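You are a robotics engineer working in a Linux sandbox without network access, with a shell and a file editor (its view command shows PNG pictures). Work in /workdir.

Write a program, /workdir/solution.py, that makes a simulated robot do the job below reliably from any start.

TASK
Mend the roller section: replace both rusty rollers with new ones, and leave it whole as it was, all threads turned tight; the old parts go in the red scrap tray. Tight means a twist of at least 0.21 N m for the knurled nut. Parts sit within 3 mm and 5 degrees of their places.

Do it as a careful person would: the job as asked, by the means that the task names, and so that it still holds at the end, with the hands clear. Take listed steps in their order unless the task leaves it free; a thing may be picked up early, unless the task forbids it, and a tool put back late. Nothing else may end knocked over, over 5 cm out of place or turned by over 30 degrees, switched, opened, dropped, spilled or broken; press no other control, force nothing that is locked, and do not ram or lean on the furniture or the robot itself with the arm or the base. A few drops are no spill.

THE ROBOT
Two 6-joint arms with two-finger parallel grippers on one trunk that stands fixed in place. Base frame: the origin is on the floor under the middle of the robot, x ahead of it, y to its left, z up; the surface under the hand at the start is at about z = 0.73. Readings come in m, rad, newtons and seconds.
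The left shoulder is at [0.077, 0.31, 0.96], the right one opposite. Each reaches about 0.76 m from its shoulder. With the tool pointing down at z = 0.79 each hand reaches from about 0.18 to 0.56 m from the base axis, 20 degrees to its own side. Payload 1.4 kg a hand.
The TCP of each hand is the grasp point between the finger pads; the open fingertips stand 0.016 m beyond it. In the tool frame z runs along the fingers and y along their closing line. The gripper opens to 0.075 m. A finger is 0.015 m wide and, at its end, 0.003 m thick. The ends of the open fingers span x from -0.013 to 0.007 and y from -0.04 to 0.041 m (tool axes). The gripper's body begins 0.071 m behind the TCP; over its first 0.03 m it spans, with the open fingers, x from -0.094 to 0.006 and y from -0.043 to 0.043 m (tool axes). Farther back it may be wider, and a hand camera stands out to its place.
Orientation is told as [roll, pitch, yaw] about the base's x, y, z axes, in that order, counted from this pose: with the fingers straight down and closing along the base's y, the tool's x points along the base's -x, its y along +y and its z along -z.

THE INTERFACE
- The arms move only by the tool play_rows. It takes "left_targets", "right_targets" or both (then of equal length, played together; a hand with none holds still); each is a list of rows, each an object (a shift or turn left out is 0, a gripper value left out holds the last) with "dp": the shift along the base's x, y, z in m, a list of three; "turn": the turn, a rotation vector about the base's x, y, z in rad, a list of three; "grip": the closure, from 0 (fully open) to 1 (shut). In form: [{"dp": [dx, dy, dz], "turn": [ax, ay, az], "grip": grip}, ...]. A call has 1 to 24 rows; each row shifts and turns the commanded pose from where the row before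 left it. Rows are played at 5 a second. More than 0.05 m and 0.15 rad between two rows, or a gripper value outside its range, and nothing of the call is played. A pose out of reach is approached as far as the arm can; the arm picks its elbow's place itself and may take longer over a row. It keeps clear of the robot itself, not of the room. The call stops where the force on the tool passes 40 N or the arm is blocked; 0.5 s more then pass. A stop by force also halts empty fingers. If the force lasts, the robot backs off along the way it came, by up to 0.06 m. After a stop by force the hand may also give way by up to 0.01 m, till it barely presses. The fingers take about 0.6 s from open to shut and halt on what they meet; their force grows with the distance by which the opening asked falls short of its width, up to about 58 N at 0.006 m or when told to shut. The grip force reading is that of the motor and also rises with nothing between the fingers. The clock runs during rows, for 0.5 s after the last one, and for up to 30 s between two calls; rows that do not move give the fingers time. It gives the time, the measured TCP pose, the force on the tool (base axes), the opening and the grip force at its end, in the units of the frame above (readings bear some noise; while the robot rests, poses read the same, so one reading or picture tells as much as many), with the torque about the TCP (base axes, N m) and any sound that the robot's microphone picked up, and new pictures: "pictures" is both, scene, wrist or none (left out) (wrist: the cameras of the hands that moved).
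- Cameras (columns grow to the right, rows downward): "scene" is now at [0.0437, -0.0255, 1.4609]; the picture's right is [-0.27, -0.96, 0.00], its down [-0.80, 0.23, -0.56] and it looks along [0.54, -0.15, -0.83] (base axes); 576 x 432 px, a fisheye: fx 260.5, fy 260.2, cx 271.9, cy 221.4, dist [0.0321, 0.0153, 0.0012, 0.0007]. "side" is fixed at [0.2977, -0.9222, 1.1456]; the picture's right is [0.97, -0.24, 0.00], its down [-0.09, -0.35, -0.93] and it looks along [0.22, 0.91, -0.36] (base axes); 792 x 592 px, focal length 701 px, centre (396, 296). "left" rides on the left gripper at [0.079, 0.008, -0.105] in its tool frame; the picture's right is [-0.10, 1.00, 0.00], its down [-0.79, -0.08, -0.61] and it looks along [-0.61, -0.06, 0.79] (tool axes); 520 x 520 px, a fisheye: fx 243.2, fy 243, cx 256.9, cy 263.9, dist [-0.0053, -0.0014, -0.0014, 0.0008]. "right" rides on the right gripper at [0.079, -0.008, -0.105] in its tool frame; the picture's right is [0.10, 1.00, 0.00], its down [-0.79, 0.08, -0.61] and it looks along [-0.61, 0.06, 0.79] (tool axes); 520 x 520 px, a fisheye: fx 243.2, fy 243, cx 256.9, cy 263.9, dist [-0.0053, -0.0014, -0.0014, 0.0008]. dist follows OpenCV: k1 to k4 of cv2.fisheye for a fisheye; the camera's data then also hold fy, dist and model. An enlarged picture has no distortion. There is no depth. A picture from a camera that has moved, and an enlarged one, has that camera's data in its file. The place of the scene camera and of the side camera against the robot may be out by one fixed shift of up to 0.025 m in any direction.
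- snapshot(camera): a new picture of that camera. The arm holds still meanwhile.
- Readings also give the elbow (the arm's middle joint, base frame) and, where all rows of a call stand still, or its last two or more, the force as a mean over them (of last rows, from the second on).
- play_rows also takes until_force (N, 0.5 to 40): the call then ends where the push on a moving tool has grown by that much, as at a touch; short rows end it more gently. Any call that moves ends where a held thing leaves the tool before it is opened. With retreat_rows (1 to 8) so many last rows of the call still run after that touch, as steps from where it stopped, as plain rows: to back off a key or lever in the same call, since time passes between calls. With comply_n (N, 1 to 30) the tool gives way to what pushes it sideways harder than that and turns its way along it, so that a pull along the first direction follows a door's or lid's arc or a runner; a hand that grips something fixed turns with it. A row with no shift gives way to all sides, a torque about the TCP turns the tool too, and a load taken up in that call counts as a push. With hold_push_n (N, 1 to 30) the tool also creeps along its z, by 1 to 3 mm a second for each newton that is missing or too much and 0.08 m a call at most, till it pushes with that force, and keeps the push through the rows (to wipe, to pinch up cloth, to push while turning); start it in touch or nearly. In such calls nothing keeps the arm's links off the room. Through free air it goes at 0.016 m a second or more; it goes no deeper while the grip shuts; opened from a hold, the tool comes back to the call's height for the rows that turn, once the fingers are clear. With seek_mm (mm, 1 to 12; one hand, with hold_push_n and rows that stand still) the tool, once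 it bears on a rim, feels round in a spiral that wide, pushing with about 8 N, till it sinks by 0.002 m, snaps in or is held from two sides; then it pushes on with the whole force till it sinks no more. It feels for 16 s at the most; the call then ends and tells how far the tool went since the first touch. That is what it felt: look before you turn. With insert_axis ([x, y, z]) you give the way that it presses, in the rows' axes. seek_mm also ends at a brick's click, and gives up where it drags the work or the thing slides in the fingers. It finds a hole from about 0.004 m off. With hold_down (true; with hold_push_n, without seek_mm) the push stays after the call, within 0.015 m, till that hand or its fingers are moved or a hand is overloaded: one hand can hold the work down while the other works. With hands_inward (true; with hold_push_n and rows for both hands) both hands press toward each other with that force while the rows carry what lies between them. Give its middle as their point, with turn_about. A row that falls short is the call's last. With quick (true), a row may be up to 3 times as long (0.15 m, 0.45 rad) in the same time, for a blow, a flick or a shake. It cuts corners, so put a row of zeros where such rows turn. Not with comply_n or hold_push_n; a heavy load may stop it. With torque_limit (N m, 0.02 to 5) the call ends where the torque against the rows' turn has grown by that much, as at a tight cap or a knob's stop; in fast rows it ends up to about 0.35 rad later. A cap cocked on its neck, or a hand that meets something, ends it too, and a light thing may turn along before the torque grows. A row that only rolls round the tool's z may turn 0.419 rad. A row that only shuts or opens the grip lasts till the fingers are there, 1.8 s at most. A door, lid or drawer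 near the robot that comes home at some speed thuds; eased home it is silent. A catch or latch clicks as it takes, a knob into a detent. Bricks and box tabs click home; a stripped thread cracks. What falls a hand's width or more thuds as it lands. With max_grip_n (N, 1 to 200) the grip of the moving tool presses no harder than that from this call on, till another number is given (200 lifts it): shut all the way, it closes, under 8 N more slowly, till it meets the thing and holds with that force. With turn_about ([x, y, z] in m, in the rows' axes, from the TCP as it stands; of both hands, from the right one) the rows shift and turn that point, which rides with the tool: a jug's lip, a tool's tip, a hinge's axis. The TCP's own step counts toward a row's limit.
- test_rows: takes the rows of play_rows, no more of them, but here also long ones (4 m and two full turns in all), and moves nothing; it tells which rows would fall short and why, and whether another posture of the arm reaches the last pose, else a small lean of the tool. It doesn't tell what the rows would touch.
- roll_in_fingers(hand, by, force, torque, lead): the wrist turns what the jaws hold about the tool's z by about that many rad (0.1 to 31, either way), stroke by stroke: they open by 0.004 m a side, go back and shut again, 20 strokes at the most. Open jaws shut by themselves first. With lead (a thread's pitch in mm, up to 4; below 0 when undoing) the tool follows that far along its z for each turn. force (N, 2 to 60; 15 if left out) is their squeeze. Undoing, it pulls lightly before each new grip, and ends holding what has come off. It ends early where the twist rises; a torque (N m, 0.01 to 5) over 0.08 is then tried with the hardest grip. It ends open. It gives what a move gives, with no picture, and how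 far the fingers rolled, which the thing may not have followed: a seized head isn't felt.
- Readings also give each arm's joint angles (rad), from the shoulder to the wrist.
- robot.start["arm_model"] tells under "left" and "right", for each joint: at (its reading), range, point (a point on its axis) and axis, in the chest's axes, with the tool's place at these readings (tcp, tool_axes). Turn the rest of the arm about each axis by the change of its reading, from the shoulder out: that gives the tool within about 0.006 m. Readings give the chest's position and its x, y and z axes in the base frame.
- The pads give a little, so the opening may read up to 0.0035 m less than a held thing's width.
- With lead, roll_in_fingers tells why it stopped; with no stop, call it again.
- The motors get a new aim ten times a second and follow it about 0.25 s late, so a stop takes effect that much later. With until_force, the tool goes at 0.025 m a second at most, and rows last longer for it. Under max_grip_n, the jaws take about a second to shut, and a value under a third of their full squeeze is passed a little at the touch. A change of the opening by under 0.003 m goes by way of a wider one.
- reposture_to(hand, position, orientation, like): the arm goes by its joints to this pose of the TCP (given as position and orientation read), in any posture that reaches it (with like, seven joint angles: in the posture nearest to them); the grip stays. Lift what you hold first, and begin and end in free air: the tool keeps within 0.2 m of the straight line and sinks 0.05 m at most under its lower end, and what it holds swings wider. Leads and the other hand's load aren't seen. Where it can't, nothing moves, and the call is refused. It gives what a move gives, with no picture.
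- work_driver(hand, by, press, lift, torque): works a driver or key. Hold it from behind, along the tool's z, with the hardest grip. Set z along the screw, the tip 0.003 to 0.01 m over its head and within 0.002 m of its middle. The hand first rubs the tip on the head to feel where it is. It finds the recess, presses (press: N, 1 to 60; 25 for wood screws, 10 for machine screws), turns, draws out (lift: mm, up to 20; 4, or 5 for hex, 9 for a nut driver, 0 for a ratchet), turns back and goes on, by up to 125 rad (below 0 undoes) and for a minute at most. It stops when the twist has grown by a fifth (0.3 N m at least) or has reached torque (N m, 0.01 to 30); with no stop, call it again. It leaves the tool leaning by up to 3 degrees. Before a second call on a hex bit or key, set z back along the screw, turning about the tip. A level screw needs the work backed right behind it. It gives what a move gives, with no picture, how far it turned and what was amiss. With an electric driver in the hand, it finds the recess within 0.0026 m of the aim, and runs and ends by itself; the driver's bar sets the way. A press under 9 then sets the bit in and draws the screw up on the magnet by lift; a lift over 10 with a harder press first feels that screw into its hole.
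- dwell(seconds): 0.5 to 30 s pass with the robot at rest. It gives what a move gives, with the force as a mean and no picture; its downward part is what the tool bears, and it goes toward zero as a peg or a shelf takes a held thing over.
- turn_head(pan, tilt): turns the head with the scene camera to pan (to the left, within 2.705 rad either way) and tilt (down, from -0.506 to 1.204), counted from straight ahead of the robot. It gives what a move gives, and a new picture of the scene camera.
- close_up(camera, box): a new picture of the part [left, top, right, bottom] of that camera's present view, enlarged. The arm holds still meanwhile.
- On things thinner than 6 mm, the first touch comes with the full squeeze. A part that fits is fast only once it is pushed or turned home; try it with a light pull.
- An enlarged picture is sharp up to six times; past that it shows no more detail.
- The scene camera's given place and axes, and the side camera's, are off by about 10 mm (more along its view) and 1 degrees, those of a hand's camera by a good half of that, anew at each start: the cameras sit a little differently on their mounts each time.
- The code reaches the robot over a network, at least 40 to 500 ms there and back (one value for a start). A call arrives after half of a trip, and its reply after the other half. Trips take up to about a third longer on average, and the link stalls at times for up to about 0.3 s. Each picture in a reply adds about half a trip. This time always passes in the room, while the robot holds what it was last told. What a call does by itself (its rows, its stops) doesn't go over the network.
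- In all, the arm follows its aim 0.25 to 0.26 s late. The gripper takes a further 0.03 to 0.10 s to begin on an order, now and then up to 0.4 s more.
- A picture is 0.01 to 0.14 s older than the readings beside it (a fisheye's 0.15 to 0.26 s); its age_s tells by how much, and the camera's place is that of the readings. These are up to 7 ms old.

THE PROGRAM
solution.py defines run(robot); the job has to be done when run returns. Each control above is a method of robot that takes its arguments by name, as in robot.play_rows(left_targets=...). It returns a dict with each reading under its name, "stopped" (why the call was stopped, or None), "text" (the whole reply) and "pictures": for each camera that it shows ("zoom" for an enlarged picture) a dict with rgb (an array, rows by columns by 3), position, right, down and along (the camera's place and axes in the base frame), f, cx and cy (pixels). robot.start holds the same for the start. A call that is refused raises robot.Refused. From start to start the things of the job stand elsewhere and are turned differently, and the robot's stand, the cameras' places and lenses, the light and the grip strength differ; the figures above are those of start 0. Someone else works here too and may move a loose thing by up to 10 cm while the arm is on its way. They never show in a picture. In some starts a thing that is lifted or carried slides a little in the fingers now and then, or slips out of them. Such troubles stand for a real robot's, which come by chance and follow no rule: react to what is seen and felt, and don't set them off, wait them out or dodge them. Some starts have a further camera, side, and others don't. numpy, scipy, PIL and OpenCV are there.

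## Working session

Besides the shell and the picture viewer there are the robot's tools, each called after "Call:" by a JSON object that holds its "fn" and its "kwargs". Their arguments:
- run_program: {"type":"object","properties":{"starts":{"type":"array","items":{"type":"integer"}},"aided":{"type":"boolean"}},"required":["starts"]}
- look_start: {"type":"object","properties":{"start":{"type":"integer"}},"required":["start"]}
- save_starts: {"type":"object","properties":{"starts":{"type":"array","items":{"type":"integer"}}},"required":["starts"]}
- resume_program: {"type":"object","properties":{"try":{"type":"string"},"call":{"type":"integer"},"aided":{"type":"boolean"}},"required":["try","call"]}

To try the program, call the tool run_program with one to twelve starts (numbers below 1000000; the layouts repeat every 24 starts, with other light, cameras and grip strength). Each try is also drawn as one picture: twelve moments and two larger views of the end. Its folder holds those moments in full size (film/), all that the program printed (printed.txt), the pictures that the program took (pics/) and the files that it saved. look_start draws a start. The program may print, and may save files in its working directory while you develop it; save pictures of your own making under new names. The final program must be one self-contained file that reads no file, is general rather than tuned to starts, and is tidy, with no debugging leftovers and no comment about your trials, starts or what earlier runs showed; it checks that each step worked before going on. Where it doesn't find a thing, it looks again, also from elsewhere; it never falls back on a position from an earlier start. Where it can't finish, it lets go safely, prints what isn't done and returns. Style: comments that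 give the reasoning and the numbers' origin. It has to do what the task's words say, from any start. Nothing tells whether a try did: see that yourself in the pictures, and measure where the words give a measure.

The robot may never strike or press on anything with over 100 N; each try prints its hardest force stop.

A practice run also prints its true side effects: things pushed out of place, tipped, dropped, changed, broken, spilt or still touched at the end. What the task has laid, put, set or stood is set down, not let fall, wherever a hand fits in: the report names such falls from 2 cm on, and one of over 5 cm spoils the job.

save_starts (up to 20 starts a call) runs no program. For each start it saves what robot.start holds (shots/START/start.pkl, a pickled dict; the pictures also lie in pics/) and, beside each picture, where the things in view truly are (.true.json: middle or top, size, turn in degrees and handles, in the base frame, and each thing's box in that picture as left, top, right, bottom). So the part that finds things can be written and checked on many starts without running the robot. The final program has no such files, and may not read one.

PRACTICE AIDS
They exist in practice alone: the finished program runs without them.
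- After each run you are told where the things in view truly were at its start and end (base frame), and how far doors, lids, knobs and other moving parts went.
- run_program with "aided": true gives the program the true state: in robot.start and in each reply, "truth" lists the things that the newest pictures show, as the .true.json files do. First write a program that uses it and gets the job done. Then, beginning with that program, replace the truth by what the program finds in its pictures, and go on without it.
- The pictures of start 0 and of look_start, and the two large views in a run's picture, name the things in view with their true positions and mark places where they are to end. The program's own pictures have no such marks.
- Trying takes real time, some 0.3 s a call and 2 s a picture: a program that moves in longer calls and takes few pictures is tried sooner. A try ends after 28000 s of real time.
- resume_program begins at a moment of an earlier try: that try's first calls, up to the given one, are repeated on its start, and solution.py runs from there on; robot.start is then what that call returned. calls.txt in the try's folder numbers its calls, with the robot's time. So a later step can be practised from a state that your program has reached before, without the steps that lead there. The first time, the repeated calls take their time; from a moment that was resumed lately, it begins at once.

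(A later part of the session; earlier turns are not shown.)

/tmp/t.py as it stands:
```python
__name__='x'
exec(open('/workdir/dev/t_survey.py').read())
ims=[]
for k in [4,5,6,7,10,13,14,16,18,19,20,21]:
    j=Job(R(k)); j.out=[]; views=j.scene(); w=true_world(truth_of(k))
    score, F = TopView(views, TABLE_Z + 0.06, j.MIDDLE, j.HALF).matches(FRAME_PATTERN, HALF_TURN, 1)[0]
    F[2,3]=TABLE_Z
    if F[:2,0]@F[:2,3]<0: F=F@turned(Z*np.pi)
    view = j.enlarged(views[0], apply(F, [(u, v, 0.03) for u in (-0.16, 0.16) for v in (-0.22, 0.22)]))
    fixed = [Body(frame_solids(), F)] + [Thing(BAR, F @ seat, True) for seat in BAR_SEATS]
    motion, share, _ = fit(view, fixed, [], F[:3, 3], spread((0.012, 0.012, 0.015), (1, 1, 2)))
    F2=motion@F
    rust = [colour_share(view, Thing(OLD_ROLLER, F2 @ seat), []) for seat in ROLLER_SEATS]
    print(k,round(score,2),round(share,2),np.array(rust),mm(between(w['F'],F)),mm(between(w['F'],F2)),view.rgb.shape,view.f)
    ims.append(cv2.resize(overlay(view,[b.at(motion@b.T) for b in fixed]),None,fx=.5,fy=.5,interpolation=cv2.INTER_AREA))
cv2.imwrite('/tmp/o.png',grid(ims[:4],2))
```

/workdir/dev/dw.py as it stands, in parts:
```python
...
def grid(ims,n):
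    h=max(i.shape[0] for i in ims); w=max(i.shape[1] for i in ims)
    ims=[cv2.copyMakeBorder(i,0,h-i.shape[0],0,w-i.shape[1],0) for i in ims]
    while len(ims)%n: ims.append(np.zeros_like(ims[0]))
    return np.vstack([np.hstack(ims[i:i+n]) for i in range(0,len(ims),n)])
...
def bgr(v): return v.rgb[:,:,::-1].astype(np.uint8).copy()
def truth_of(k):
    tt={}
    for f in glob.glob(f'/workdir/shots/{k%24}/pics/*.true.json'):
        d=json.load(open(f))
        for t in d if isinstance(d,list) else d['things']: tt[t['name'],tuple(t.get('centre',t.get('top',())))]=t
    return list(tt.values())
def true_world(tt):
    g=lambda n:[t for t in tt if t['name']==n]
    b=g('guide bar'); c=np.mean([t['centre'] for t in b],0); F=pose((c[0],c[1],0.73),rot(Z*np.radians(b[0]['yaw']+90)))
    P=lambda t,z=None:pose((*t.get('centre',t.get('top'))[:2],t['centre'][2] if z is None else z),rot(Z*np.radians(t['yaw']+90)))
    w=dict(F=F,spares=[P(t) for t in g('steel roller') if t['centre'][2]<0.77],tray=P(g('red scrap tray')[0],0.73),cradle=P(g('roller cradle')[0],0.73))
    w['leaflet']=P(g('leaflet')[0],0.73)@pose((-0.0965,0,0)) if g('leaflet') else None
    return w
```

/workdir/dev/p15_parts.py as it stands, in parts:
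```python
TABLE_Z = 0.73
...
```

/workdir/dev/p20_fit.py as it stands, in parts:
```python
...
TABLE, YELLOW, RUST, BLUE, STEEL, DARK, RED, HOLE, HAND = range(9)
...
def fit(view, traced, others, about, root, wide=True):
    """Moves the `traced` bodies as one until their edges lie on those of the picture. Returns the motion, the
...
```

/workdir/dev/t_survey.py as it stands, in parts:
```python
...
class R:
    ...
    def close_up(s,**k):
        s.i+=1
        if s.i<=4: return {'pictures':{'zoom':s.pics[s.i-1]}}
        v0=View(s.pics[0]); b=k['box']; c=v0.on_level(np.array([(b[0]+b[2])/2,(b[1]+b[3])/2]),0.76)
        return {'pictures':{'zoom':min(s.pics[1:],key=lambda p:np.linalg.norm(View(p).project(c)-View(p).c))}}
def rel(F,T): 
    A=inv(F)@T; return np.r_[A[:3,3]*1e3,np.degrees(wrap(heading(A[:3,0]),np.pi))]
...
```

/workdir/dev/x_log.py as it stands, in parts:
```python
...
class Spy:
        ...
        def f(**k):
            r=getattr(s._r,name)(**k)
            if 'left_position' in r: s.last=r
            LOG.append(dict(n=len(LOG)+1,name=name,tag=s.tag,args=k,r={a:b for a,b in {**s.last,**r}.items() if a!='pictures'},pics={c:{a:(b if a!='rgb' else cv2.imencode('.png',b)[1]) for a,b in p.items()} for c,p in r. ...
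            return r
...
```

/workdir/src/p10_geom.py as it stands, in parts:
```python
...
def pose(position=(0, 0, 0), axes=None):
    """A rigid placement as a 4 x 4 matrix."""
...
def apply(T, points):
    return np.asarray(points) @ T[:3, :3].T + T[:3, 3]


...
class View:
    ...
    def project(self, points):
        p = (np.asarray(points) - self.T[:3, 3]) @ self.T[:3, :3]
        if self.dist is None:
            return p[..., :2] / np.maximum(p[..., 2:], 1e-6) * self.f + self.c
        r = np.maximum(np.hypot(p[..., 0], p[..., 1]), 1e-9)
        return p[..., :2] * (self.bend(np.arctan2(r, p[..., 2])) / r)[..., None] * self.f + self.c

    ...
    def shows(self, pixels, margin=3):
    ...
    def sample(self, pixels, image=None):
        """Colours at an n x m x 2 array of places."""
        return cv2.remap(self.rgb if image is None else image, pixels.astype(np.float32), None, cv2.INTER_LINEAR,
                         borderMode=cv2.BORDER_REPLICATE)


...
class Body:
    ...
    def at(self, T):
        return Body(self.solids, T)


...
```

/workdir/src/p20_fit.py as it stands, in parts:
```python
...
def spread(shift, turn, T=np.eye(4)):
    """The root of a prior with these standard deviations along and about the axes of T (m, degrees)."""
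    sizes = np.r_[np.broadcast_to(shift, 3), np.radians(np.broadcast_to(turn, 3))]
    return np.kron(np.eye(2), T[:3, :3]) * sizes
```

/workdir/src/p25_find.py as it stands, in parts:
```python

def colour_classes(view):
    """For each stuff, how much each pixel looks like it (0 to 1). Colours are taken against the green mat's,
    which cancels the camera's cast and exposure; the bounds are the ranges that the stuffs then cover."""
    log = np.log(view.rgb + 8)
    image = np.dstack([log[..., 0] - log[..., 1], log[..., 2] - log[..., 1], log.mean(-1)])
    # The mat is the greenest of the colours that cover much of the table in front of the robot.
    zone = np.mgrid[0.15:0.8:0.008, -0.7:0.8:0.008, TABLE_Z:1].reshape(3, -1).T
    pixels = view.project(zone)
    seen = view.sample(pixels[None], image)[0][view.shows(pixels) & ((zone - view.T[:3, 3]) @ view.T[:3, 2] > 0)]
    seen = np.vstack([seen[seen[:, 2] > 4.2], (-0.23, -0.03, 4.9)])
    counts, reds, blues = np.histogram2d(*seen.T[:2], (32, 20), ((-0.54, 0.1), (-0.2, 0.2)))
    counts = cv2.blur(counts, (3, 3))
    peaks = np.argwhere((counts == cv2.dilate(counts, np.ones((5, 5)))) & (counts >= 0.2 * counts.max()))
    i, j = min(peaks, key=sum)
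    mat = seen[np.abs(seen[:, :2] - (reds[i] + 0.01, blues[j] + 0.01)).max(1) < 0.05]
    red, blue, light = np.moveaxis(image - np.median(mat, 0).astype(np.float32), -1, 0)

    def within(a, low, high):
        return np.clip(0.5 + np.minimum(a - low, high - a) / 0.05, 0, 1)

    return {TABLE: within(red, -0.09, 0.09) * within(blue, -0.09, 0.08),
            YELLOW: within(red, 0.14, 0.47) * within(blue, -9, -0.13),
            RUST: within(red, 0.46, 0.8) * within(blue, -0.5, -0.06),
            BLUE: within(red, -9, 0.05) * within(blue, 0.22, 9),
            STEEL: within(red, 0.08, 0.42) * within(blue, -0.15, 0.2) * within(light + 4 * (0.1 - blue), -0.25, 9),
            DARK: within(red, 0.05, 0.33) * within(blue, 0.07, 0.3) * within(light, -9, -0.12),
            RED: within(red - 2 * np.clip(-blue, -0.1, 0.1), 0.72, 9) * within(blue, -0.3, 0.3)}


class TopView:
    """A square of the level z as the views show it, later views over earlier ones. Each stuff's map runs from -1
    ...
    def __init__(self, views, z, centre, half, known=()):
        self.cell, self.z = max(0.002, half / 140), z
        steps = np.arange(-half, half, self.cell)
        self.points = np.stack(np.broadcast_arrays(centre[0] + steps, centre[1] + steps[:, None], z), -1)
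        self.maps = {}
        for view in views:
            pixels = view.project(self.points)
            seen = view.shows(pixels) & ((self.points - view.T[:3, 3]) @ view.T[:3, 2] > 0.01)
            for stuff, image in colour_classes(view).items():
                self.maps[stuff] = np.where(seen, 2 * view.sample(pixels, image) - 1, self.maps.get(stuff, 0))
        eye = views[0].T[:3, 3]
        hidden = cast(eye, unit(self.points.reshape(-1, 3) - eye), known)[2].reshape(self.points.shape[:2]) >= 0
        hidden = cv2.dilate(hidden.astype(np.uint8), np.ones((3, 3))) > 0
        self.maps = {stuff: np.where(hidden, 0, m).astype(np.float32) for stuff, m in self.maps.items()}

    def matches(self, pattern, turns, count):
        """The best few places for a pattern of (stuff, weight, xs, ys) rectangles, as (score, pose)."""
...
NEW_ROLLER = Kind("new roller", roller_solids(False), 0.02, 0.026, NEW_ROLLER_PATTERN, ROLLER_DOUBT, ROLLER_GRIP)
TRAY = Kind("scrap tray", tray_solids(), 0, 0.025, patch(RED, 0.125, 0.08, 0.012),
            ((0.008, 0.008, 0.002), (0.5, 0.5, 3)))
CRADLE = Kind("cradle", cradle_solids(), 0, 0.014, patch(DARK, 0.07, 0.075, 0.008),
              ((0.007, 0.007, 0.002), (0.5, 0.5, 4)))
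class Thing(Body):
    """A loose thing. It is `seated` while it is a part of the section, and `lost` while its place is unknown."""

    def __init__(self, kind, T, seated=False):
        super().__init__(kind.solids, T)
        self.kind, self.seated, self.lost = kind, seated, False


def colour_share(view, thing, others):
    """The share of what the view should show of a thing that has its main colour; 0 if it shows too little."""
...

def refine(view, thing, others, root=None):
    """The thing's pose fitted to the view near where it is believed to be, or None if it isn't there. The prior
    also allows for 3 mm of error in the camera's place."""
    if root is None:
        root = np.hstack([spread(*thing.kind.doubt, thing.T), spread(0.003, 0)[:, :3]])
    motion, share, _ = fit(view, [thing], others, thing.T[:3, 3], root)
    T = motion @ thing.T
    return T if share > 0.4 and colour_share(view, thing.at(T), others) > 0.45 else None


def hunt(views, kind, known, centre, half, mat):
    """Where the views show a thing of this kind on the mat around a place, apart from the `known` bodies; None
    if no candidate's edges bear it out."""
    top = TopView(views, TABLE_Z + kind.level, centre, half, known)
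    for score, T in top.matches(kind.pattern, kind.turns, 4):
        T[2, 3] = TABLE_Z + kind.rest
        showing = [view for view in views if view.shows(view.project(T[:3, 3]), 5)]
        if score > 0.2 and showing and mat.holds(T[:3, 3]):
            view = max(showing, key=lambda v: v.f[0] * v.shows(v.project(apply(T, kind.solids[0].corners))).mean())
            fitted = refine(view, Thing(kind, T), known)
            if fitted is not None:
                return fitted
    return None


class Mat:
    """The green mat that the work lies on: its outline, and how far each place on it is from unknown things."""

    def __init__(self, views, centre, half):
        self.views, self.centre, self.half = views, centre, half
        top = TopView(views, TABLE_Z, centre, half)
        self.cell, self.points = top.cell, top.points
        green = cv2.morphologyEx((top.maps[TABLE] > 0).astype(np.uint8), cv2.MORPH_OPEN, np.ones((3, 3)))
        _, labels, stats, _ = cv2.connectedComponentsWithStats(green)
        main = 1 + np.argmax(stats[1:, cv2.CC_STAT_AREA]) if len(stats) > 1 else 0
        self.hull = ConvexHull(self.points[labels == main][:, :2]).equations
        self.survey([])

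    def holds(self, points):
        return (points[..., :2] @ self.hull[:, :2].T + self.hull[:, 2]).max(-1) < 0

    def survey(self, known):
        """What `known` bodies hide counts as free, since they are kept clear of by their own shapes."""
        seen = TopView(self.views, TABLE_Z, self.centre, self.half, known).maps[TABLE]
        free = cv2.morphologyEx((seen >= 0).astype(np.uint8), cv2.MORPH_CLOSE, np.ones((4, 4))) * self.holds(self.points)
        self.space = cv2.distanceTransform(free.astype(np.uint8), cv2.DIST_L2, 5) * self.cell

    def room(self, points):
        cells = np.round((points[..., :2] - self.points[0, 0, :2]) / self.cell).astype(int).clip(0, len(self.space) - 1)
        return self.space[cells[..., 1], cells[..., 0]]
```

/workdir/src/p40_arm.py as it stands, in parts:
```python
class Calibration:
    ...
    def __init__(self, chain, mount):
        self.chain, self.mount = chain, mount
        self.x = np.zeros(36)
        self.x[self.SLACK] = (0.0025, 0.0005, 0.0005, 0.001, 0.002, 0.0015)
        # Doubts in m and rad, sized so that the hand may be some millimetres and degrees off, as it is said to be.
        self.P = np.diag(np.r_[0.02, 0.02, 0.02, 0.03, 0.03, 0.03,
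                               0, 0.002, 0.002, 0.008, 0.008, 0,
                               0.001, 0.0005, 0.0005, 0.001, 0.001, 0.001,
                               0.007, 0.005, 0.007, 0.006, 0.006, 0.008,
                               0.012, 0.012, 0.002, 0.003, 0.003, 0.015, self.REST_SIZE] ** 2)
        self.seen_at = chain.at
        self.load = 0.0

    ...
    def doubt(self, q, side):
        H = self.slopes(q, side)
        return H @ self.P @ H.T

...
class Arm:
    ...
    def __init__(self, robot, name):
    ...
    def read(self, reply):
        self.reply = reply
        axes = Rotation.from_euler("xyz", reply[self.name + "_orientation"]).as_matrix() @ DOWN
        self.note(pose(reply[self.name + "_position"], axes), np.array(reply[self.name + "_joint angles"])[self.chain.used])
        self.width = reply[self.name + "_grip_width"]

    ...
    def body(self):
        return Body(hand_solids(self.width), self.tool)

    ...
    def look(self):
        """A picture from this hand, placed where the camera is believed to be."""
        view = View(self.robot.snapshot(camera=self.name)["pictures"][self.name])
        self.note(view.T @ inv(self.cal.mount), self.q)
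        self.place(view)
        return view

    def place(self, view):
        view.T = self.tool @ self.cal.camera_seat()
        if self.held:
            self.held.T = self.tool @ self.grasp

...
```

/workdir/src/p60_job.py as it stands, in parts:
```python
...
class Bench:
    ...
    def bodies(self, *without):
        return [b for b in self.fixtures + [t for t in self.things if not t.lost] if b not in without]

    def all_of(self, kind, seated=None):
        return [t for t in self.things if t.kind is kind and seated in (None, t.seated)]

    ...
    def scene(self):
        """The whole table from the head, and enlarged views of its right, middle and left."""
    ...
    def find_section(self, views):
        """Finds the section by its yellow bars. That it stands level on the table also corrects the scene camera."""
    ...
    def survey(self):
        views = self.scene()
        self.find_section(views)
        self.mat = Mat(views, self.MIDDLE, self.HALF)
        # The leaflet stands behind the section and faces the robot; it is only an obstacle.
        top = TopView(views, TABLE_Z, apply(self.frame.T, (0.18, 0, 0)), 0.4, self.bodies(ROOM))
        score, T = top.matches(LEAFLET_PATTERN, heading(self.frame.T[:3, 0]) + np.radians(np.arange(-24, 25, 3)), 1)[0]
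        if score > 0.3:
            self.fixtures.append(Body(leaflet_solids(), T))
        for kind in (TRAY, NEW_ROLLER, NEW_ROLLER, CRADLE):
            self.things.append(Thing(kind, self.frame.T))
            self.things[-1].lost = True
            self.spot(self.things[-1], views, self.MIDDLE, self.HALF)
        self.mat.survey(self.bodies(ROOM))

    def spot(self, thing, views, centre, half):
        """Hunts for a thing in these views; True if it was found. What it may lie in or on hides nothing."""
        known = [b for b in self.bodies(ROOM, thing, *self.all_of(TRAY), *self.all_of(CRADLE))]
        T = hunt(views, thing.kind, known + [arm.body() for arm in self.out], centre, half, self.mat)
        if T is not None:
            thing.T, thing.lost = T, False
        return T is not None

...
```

View /tmp/o.png

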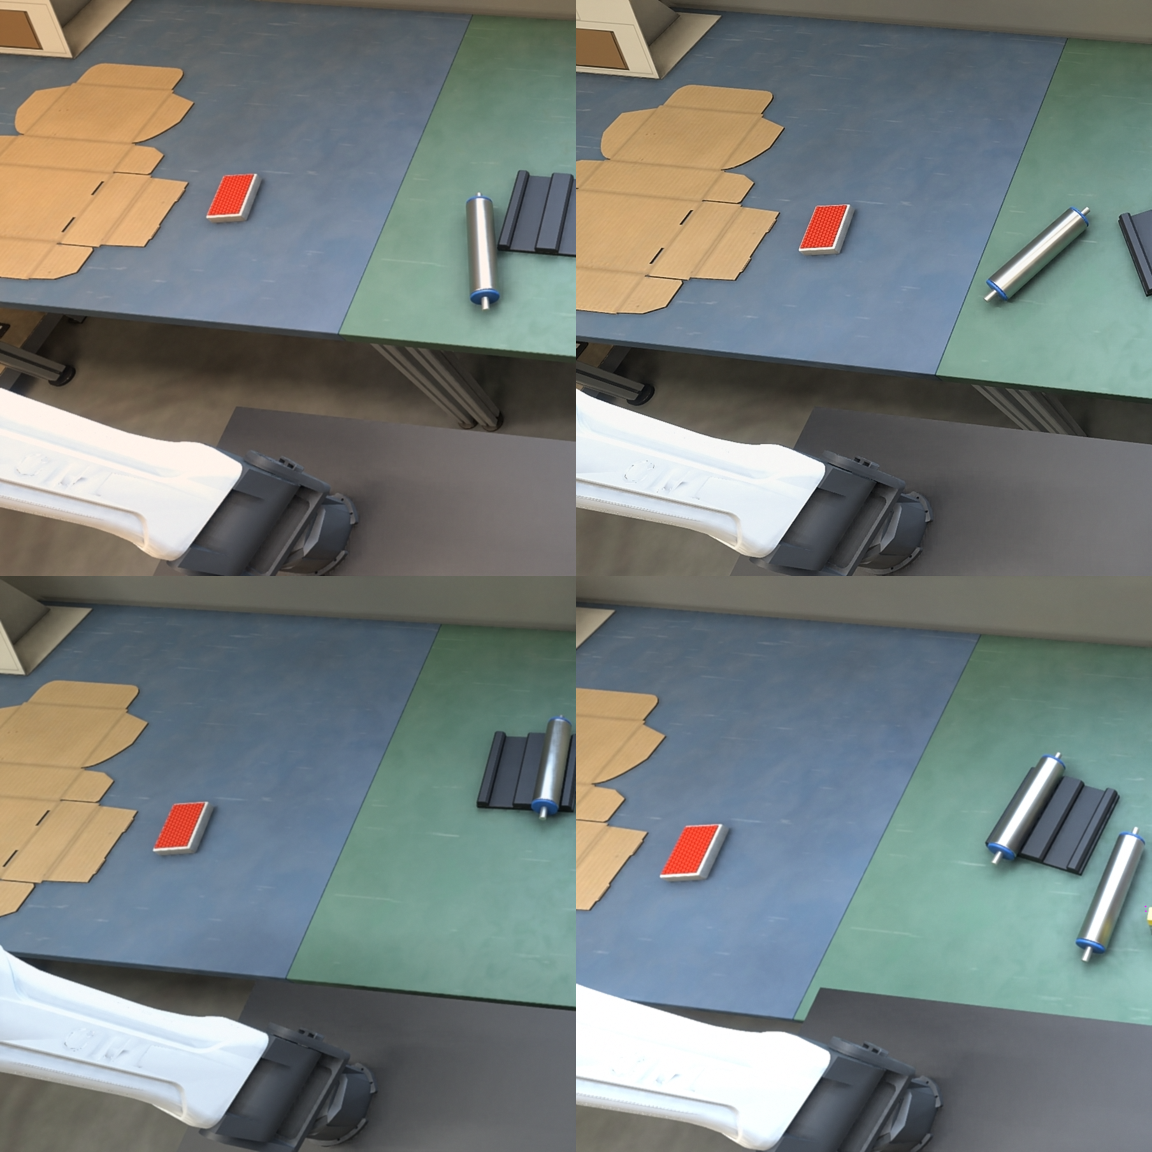

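```bash
cd /workdir; sed -i 's/View(p).project(c)-View(p).c/View(p).project(c)-288/' dev/t_survey.py; python3 /tmp/t.py; python3 dev/t_survey.py
```

```text
4 0.52 0.68 [0.   0.82 0.   0.91] [10.  0.  0.  0.  0.  0.] [ 5.98  8.12 15.08  0.59 -1.53  0.5 ] (576, 576, 3) [679.7 679.7]
5 0.78 0.81 [0.   0.92 0.   0.96] [-10.  15.   0.   0.   0.   0.] [-5.36 14.16  2.9   0.37  0.33 -0.53] (576, 576, 3) [684.4 684.4]
6 1.01 0.76 [0.   0.95 0.   0.93] [20. -5.  0.  0.  0.  0.] [ 7.6  -4.26 19.14 -0.5  -0.22  0.24] (576, 576, 3) [679.7 679.7]
7 0.41 0.74 [0.   0.95 0.   0.94] [ 5.  0.  0.  0.  0. -4.] [-7.76 -2.98 24.29  0.41 -0.82 -0.41] (576, 576, 3) [679.7 679.7]
10 0.81 0.73 [0.   0.95 0.   0.97] [11.   7.5  0.   0.   0.  -1. ] [ 6.52  1.58 18.83  0.25 -0.3   0.61] (576, 576, 3) [552.4 552.4]
13 0.9 0.78 [0.   0.95 0.   0.95] [ 10. -30.   0.   0.   0.   0.] [ -5.23 -27.55  30.47  -0.55  -0.16  -1.03] (576, 576, 3) [684.4 684.4]
14 1.09 0.75 [0.   0.95 0.   0.93] [ 0. -5.  0.  0.  0.  0.] [-2.85 -5.19  5.7  -0.31  0.4  -1.05] (576, 576, 3) [683.6 683.6]
16 0.53 0.73 [0.   0.95 0.   0.95] [30. 30.  0.  0.  0.  0.] [19.34 27.63 24.46  1.21 -0.59 -0.22] (576, 576, 3) [680.5 680.5]
18 0.69 0.71 [0.   0.95 0.   0.95] [10. 30.  0.  0.  0.  0.] [ 7.74 30.59 11.92  1.19 -0.04  0.4 ] (576, 576, 3) [684.4 684.4]
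19 0.97 0.74 [0.   0.84 0.   0.9 ] [ 20. -15.   0.   0.   0.   0.] [20.76 -9.44  6.07  0.08 -1.69  0.76] (576, 576, 3) [683.6 683.6]
20 0.86 0.74 [0.   0.92 0.   0.95] [0. 0. 0. 0. 0. 0.] [-9.08  4.04 19.36  0.39 -0.27 -0.55] (576, 576, 3) [683.6 683.6]
21 0.82 0.74 [0.   0.93 0.   0.96] [ 5.5 24.   0.   0.   0.  -1. ] [ 1.97 19.23 17.63  0.33 -0.03  0.13] (576, 576, 3) [679.7 679.7]
4 11.6s F [-5.  7.] 0.1 fix [0.1 0.1] ['n', 'r', 'n', 'r'] | s [ 4. -6. -7. -0.] | n [ 1.  2. -2.  1.] | n [ 1.  1. -4.  0.] | c [  1. -11.  -1. -90.] lf [183.   3.  -0.   9.]
5 11.5s F [-1.  9.] -0.5 fix [-0.4 -0.3] ['n', 'r', 'n', 'r'] | s [ 4. -6. -8. -0.] | n [  7.   2. -10.   0.] | n [ 2.  1. -2.  1.] | c [ 0.  2. -1.  0.] lf [229. -94.   0.   3.]
6 11.2s F [5. 2.] 0.2 fix [0.5 0.2] ['n', 'r', 'n', 'r'] | s [ 4. -5. -8. -0.] | n [ 5.  1. -6.  0.] | n [ 2.  0. -2.  0.] | c [ 1. -0. -1.  0.] lf [223. -26.  -0.   3.]
7 10.6s F [-18.  -9.] -0.4 fix [-0.5  0.8] ['n', 'r', 'n', 'r'] | s [ 3. -5. -8. -0.] | n [ 1.  1. -3.  0.] | new roller LOST | c [ 1. -4. -2.  0.] lf [ 7. -3. -0. -3.]
10 9.6s F [ 3. -2.] 0.7 fix [-0.3  0.3] ['n', 'r', 'n', 'r'] | s [ 5. -4. -7. -0.] | n [ 1.  1. -2. -1.] | new roller LOST | cradle LOST lf [ 4. -5. -0.  0.]
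13 10.1s F [ -6. -21.] -1.0 fix [0.6 0.1] ['n', 'r', 'n', 'r'] | s [ 4. -5. -8. -0.] | n [ 4.  4. -8.  0.] | n [-6.  1. -4. -0.] | c [ 0.  1. -0. -0.] lf [19. -7.  0.  5.]
14 10.2s F [ 3. -2.] -1.0 fix [ 0.3 -0.5] ['n', 'r', 'n', 'r'] | s [ 3. -5. -8. -0.] | n [  3.   4. -10.   0.] | n [ 1.  1. -3.  1.] | c [ 0.  1. -0.  0.] lf [ 3. -6.  0. -0.]
16 10.3s F [12. 12.] -0.2 fix [-1.3  0.6] ['n', 'r', 'n', 'r'] | s [ 4. -5. -8. -0.] | n [ 3. -1. -9. -2.] | n [ 7.  7. -6. -1.] | c [ 0.  1.  0. -0.] lf [191. 117.  -0.   3.]
18 10.1s F [ 8. 14.] 0.5 fix [-1.3  0. ] ['n', 'r', 'n', 'r'] | s [ 4. -5. -8. -0.] | n [ 4.  1. -5.  1.] | n [ 1.  2. -2. -0.] | c [ 1.  0.  0. -0.] lf [185. -54.   0.  -3.]
19 10.2s F [9. 2.] 0.3 fix [1.1 0.6] ['n', 'r', 'n', 'r'] | s [ 2. -6. -7. -0.] | n [ 5.  2. -8. -1.] | n [ 2.  1. -2. -1.] | c [-9.  9. -0. 89.] lf [ 3. -2. -0.  0.]
20 10.1s F [-12.  -2.] -0.5 fix [-0.5  0.2] ['n', 'r', 'n', 'r'] | s [ 4. -6. -8. -0.] | n [ 7.  2. -8. -0.] | n [ 1.  1. -2.  0.] | c [ 1. -0. -1.  0.] lf [220.  20.  -0.  -0.]
21 10.0s F [ 3. 14.] 0.2 fix [-0.4 -0.2] ['n', 'r', 'n', 'r'] | s [ 4. -5. -5. -0.] | n [ 2.  0. -3. -0.] | new roller LOST | c [ 1.  0. -1. -0.] lf [239.  -6.  -0.  -0.]
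```

```bash
cd /workdir; cat > /tmp/t.py <<'E'
__name__='x'
exec(open('/workdir/dev/t_survey.py').read())
ims=[]
for k in [7,21,4]:
    j=Job(R(k)); j.out=[]; views=j.scene(); w=true_world(truth_of(k))
    v=views[2] if k!=21 else views[3]
    c=colour_classes(v)
    ims+= [bgr(v),(np.dstack([c[BLUE]+c[STEEL]*.5,c[YELLOW]+c[STEEL]*.5,c[RUST]+c[YELLOW]+c[STEEL]*.5]).clip(0,1)*255).astype(np.uint8)]
    j.find_section(views); j.mat=Mat(views,j.MIDDLE,j.HALF)
    top=TopView(views,TABLE_Z+NEW_ROLLER.level,j.MIDDLE,j.HALF,j.bodies(ROOM))
    for s,T in top.matches(NEW_ROLLER.pattern,HALF_TURN,4):
        T[2,3]=0.75
        showing = [view for view in views if view.shows(view.project(T[:3, 3]), 5)]
        view = max(showing, key=lambda v: v.f[0] * v.shows(v.project(apply(T, NEW_ROLLER.solids[0].corners))).mean())
        th=Thing(NEW_ROLLER,T); m,sh,_=fit(view,[th],j.bodies(ROOM),T[:3,3],spread(*ROLLER_DOUBT,T))
        print(k,round(s,2),rel(j.frame.T,T),j.mat.holds(T[:3,3]),round(sh,2),colour_share(view,th.at(m@T),j.bodies(ROOM)))
cv2.imwrite('/tmp/o.png',cv2.resize(grid(ims,2),None,fx=.7,fy=.7,interpolation=cv2.INTER_AREA))
E
python3 /tmp/t.py
```

```text
7 1.16 [ 80.23 369.39  20.   -11.62] True 0.47 0.82145303
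7 1.1 [-43.78 218.57  20.   -11.62] True 0.78 0.89298654
7 0.66 [-284.02 -503.03   20.    -83.62] False 0.18 0.94642866
7 0.63 [-483.92 -519.35   20.    -63.62] False 0.0 0.94875175
21 1.07 [ -0.41 383.35  20.    -5.23] True 0.25 0.77409214
21 1.05 [126.06 184.85  20.     6.77] True 0.85 0.8619349
21 0.78 [ 227.33 -123.16   20.    -89.23] True 0.25 0.65150785
21 0.71 [-206.64 -764.86   20.     -9.23] False 0.12 0.8016056
4 1.25 [-104.7   412.69   20.     15.92] True 0.79 0.90575325
4 1.2 [-120.    202.71   20.      3.92] True 0.81 0.82190555
4 0.74 [ 189.54 -112.74   20.    -80.08] True 0.24 0.6627884
4 0.67 [-285.9  -417.05   20.     87.92] False 0.25 0.6972966
```

View /tmp/o.png

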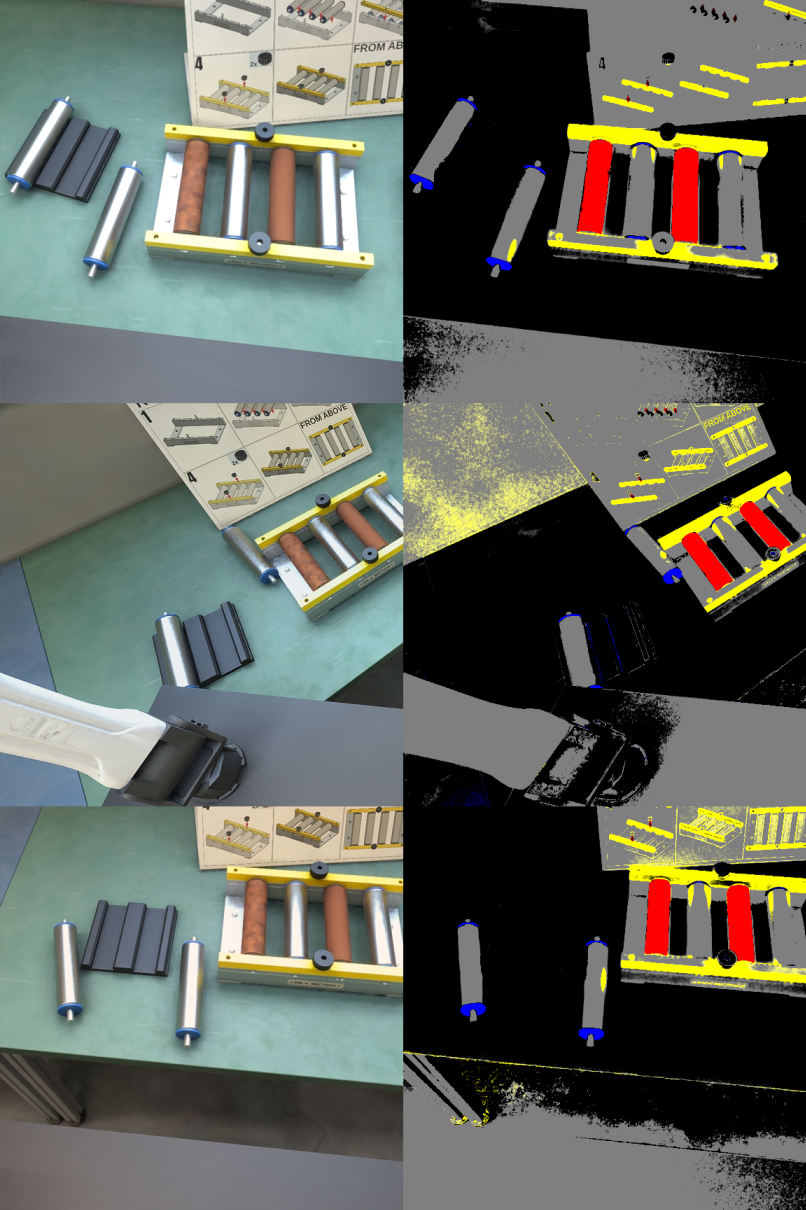

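```bash
cd /workdir; cat > /tmp/t.py <<'E'
__name__='x'
exec(open('/workdir/dev/t_survey.py').read())
for k in [7,4,16,18,5,14]:
    j=Job(R(k)); j.out=[]; views=j.scene(); j.find_section(views); F=j.frame.T; v=views[2]
    g=lambda P:v.sample(v.project(apply(F,P))[None])[0].round(0)
    print(k,'near top',*g([(-0.093,-0.08,0.068),(-0.093,0.08,0.068)]),'far',*g([(0.093,0.08,0.068)]),'mat',*g([(-0.17,-0.05,0)]),'leaf',*g([(0.28,0.02,0.1)]),'plate',*g([(0.03,0.15,0.004)]))
E
python3 /tmp/t.py
```

```text
7 near top [254. 255. 221.] [255. 255. 228.] far [255. 254. 172.] mat [140. 189. 182.] leaf [217. 215. 201.] plate [255. 255. 255.]
4 near top [254. 243. 202.] [254. 243. 211.] far [255. 244. 159.] mat [140. 178. 170.] leaf [224. 203. 173.] plate [254. 243. 235.]
16 near top [236. 255. 255.] [237. 255. 255.] far [236. 255. 208.] mat [131. 198. 209.] leaf [203. 223. 217.] plate [236. 255. 255.]
18 near top [255. 255. 255.] [255. 255. 255.] far [254. 255. 232.] mat [170. 223. 220.] leaf [68. 68. 67.] plate [255. 255. 255.]
5 near top [247. 247. 213.] [247. 247. 224.] far [248. 247. 160.] mat [132. 173. 165.] leaf [201. 198. 181.] plate [246. 246. 244.]
14 near top [254. 252. 172.] [255. 252. 180.] far [254. 252. 130.] mat [118. 156. 149.] leaf [202. 198. 179.] plate [254. 252. 249.]
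```

```bash
cd /workdir; python3 - <<'E'
p='/workdir/src/p25_find.py'; s=open(p).read()
s=s.replace('''

def colour_classes(view):''','''

@functools.lru_cache(6)
def colour_classes(view):''')
s=s.replace('''    return {TABLE: within(red, -0.09, 0.09) * within(blue, -0.09, 0.08),
            YELLOW: within(red, 0.14, 0.47) * within(blue, -9, -0.13),''','''    # In strong light the top of a bar is burnt out to white.
    burnt = (view.rgb[..., :2] > np.maximum(0.97 * view.rgb[..., :2].max((0, 1)), 225)).all(-1)
    return {TABLE: within(red, -0.09, 0.09) * within(blue, -0.09, 0.08),
            YELLOW: np.maximum(within(red, 0.14, 0.47) * within(blue, -9, -0.13), np.float32(0.8) * burnt),''')
a=s.index('def refine('); b=s.index('class Mat:')
s=s[:a]+'''def refine(view, thing, others, root=None):
    """The thing's pose fitted to the view near where it is believed to be, or None if it isn't there. The prior
    also allows for some error in the camera's place."""
    if root is None:
        root = np.hstack([spread(*thing.kind.doubt, thing.T), spread((0.003, 0.003, 0.0005), 0)[:, :3]])
    motion, share, _ = fit(view, [thing], others, thing.T[:3, 3], root)
    T = motion @ thing.T
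    return T if share > 0.4 and colour_share(view, thing.at(T), others) > 0.45 else None


def hunt(views, kind, known, beneath, centre, half, mat):
    """Where the views show a thing of this kind on the mat around a place, apart from the `known` bodies and
    maybe on those `beneath`; None unless a candidate's edges bear it out or its colours are beyond doubt."""
    top = TopView(views, TABLE_Z + kind.level, centre, half, known)
    for score, T in top.matches(kind.pattern, kind.turns, 4):
        showing = [view for view in views if view.shows(view.project(T[:3, 3]), 5)]
        if score < 0.2 or not showing or not mat.holds(T[:3, 3]):
            continue
        T[2, 3] = TABLE_Z + kind.rest + 0.004 * (kind.grip is ROLLER_GRIP)
        view = max(showing, key=lambda v: v.f[0] * v.shows(v.project(apply(T, kind.solids[0].corners))).mean())
        fitted = refine(view, Thing(kind, T), known + beneath)
        if fitted is not None:
            # The distance is the least sure part of a fit, and nothing lies below the table.
            ray = fitted[:3, 3] - view.T[:3, 3]
            return pose(ray * max(0, TABLE_Z + kind.rest - fitted[2, 3]) / ray[2]) @ fitted
        if score > 0.92:
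            return T
    return None


'''+s[b:]
s=s.replace("max(0.002, half / 140)","max(0.002, half / 160)")
s=s.replace("((0.008, 0.008, 0.002), (0.5, 0.5, 3))","((0.008, 0.008, 0.0005), (0.3, 0.3, 3))")
open(p,'w').write(s)
p='/workdir/src/p10_geom.py'; s=open(p).read()
s="import functools\n\n"+s; open(p,'w').write(s)
p='/workdir/src/p60_job.py'; s=open(p).read()
s=s.replace('''        known = [b for b in self.bodies(ROOM, thing, *self.all_of(TRAY), *self.all_of(CRADLE))]
        T = hunt(views, thing.kind, known + [arm.body() for arm in self.out], centre, half, self.mat)
''','''        beneath = [t for t in self.all_of(TRAY) + self.all_of(CRADLE) if t is not thing and not t.lost]
        known = self.bodies(ROOM, thing, *beneath) + [arm.body() for arm in self.out]
        T = hunt(views, thing.kind, known, beneath, centre, half, self.mat)
''')
s=s.replace('''        for kind in (TRAY, NEW_ROLLER, NEW_ROLLER, CRADLE):
            self.things.append(Thing(kind, self.frame.T))
            self.things[-1].lost = True
            self.spot(self.things[-1], views, self.MIDDLE, self.HALF)
''','''        loose = [Thing(kind, self.frame.T, lost=True) for kind in (TRAY, CRADLE, NEW_ROLLER, NEW_ROLLER)]
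        self.things += loose
        # Spares and their cradle may cover each other, so what was missed gets a second look.
        for thing in 2 * loose:
            if thing.lost:
                self.spot(thing, views, self.MIDDLE, self.HALF)
''')
open(p,'w').write(s)
p='/workdir/src/p25_find.py'; s=open(p).read()
s=s.replace("def __init__(self, kind, T, seated=False):","def __init__(self, kind, T, seated=False, lost=False):").replace("kind, seated, False\n","kind, seated, lost\n")
open(p,'w').write(s)
p='/workdir/src/p40_arm.py'; s=open(p).read()
s=s.replace("0.012, 0.012, 0.002, 0.003, 0.003, 0.015, self.REST_SIZE]","0.013, 0.013, 0.002, 0.003, 0.003, 0.013, self.REST_SIZE]")
open(p,'w').write(s)
E
python3 dev/t_survey.py
```

```text
4 10.9s F [-5.  7.] 0.1 fix [0.1 0.2] ['n', 'r', 'n', 'r'] | s [ 1. -0. -0.  0.] | c [ 0.  1.  0. -0.] | n [-1.  1.  1.  1.] | n [-1.  1.  0.  1.] lf [183.   5.  -0.   9.]
5 10.6s F [-1.  9.] -0.5 fix [-0.4 -0.3] ['n', 'r', 'n', 'r'] | s [1. 1. 0. 0.] | c [-0.  2. -0.  0.] | n [ 5.  2. -6.  0.] | n [ 0.  0. -0.  1.] lf [231. -95.   0.   3.]
6 10.8s F [5. 2.] 0.2 fix [0.5 0.2] ['n', 'r', 'n', 'r'] | s [ 1.  1. -0.  0.] | c [ 0. -0.  0.  0.] | n [ 5.  1. -6.  0.] | n [-1. -0.  1.  0.] lf [222. -28.  -0.   3.]
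7 11.1s F [-18.  -9.] -0.4 fix [-0.5  0.8] ['n', 'r', 'n', 'r'] | s [1. 1. 0. 0.] | c [-1. -5. -0.  1.] | n [ 4. -1. -8. -2.] | n [ 0. -0.  0.  1.] lf [ 9. -5. -0. -3.]
10 13.2s F [ 3. -2.] 0.7 fix [-0.3  0.3] ['n', 'r', 'n', 'r'] | s [ 2. -1.  0.  0.] | c [-1.  0.  0.  0.] | n [-0.  1.  0. -1.] | new roller LOST lf [ 4. -6. -0.  0.]
13 10.7s F [ -6. -21.] -1.0 fix [0.6 0.1] ['n', 'r', 'n', 'r'] | s [ 1.  1. -0. -0.] | c [ 0.  1.  0. -0.] | n [ 2.  1. -6. -1.] | n [-7.  1.  0. -0.] lf [20. -5.  0.  5.]
14 10.6s F [ 3. -2.] -1.0 fix [ 0.3 -0.5] ['n', 'r', 'n', 'r'] | s [ 0. -1. -0.  1.] | c [0. 1. 0. 0.] | n [ 2.  2. -5.  0.] | n [-0.  0.  0.  1.] lf [ 2. -5.  0. -0.]
16 11.7s F [12. 12.] -0.2 fix [-1.3  0.6] ['n', 'r', 'n', 'r'] | s [ 2. -1.  0. -1.] | c [ 0.  1.  0. -0.] | n [ 3.  2. -5.  0.] | n [ 6.  6. -4. -1.] lf [192. 115.  -0.   3.]
18 10.4s F [ 8. 14.] 0.5 fix [-1.3  0. ] ['n', 'r', 'n', 'r'] | s [ 1. -2.  0.  0.] | c [ 1. -4. -0. -0.] | n [ 2. -0. -2.  1.] | n [-0.  1.  1. -1.] lf [185. -55.   0.  -3.]
19 10.3s F [9. 2.] 0.3 fix [1.1 0.6] ['n', 'r', 'n', 'r'] | s [ 1. -1. -0.  0.] | c [ 0. -1.  0. -1.] | n [ 4.  2. -6. -0.] | n [-0.  0.  1. -1.] lf [ 1. -4. -0.  0.]
20 10.5s F [-14.  -3.] -0.5 fix [-0.5  0.4] ['n', 'r', 'n', 'r'] | s [ 1. -0.  0.  0.] | c [ 0.  0. -0.  0.] | n [ 4.  1. -5. -0.] | n [-7.  0. -0. -0.] lf [217.  20.  -0.  -0.]
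21 10.2s F [ 3. 14.] 0.2 fix [-0.4 -0.2] ['n', 'r', 'n', 'r'] | s [ 2. -2.  0.  0.] | c [ 0.  0. -0. -0.] | n [ 2.  0. -0. -0.] | n [17.  3. -4.  2.] lf [240.  -7.  -0.  -0.]
```

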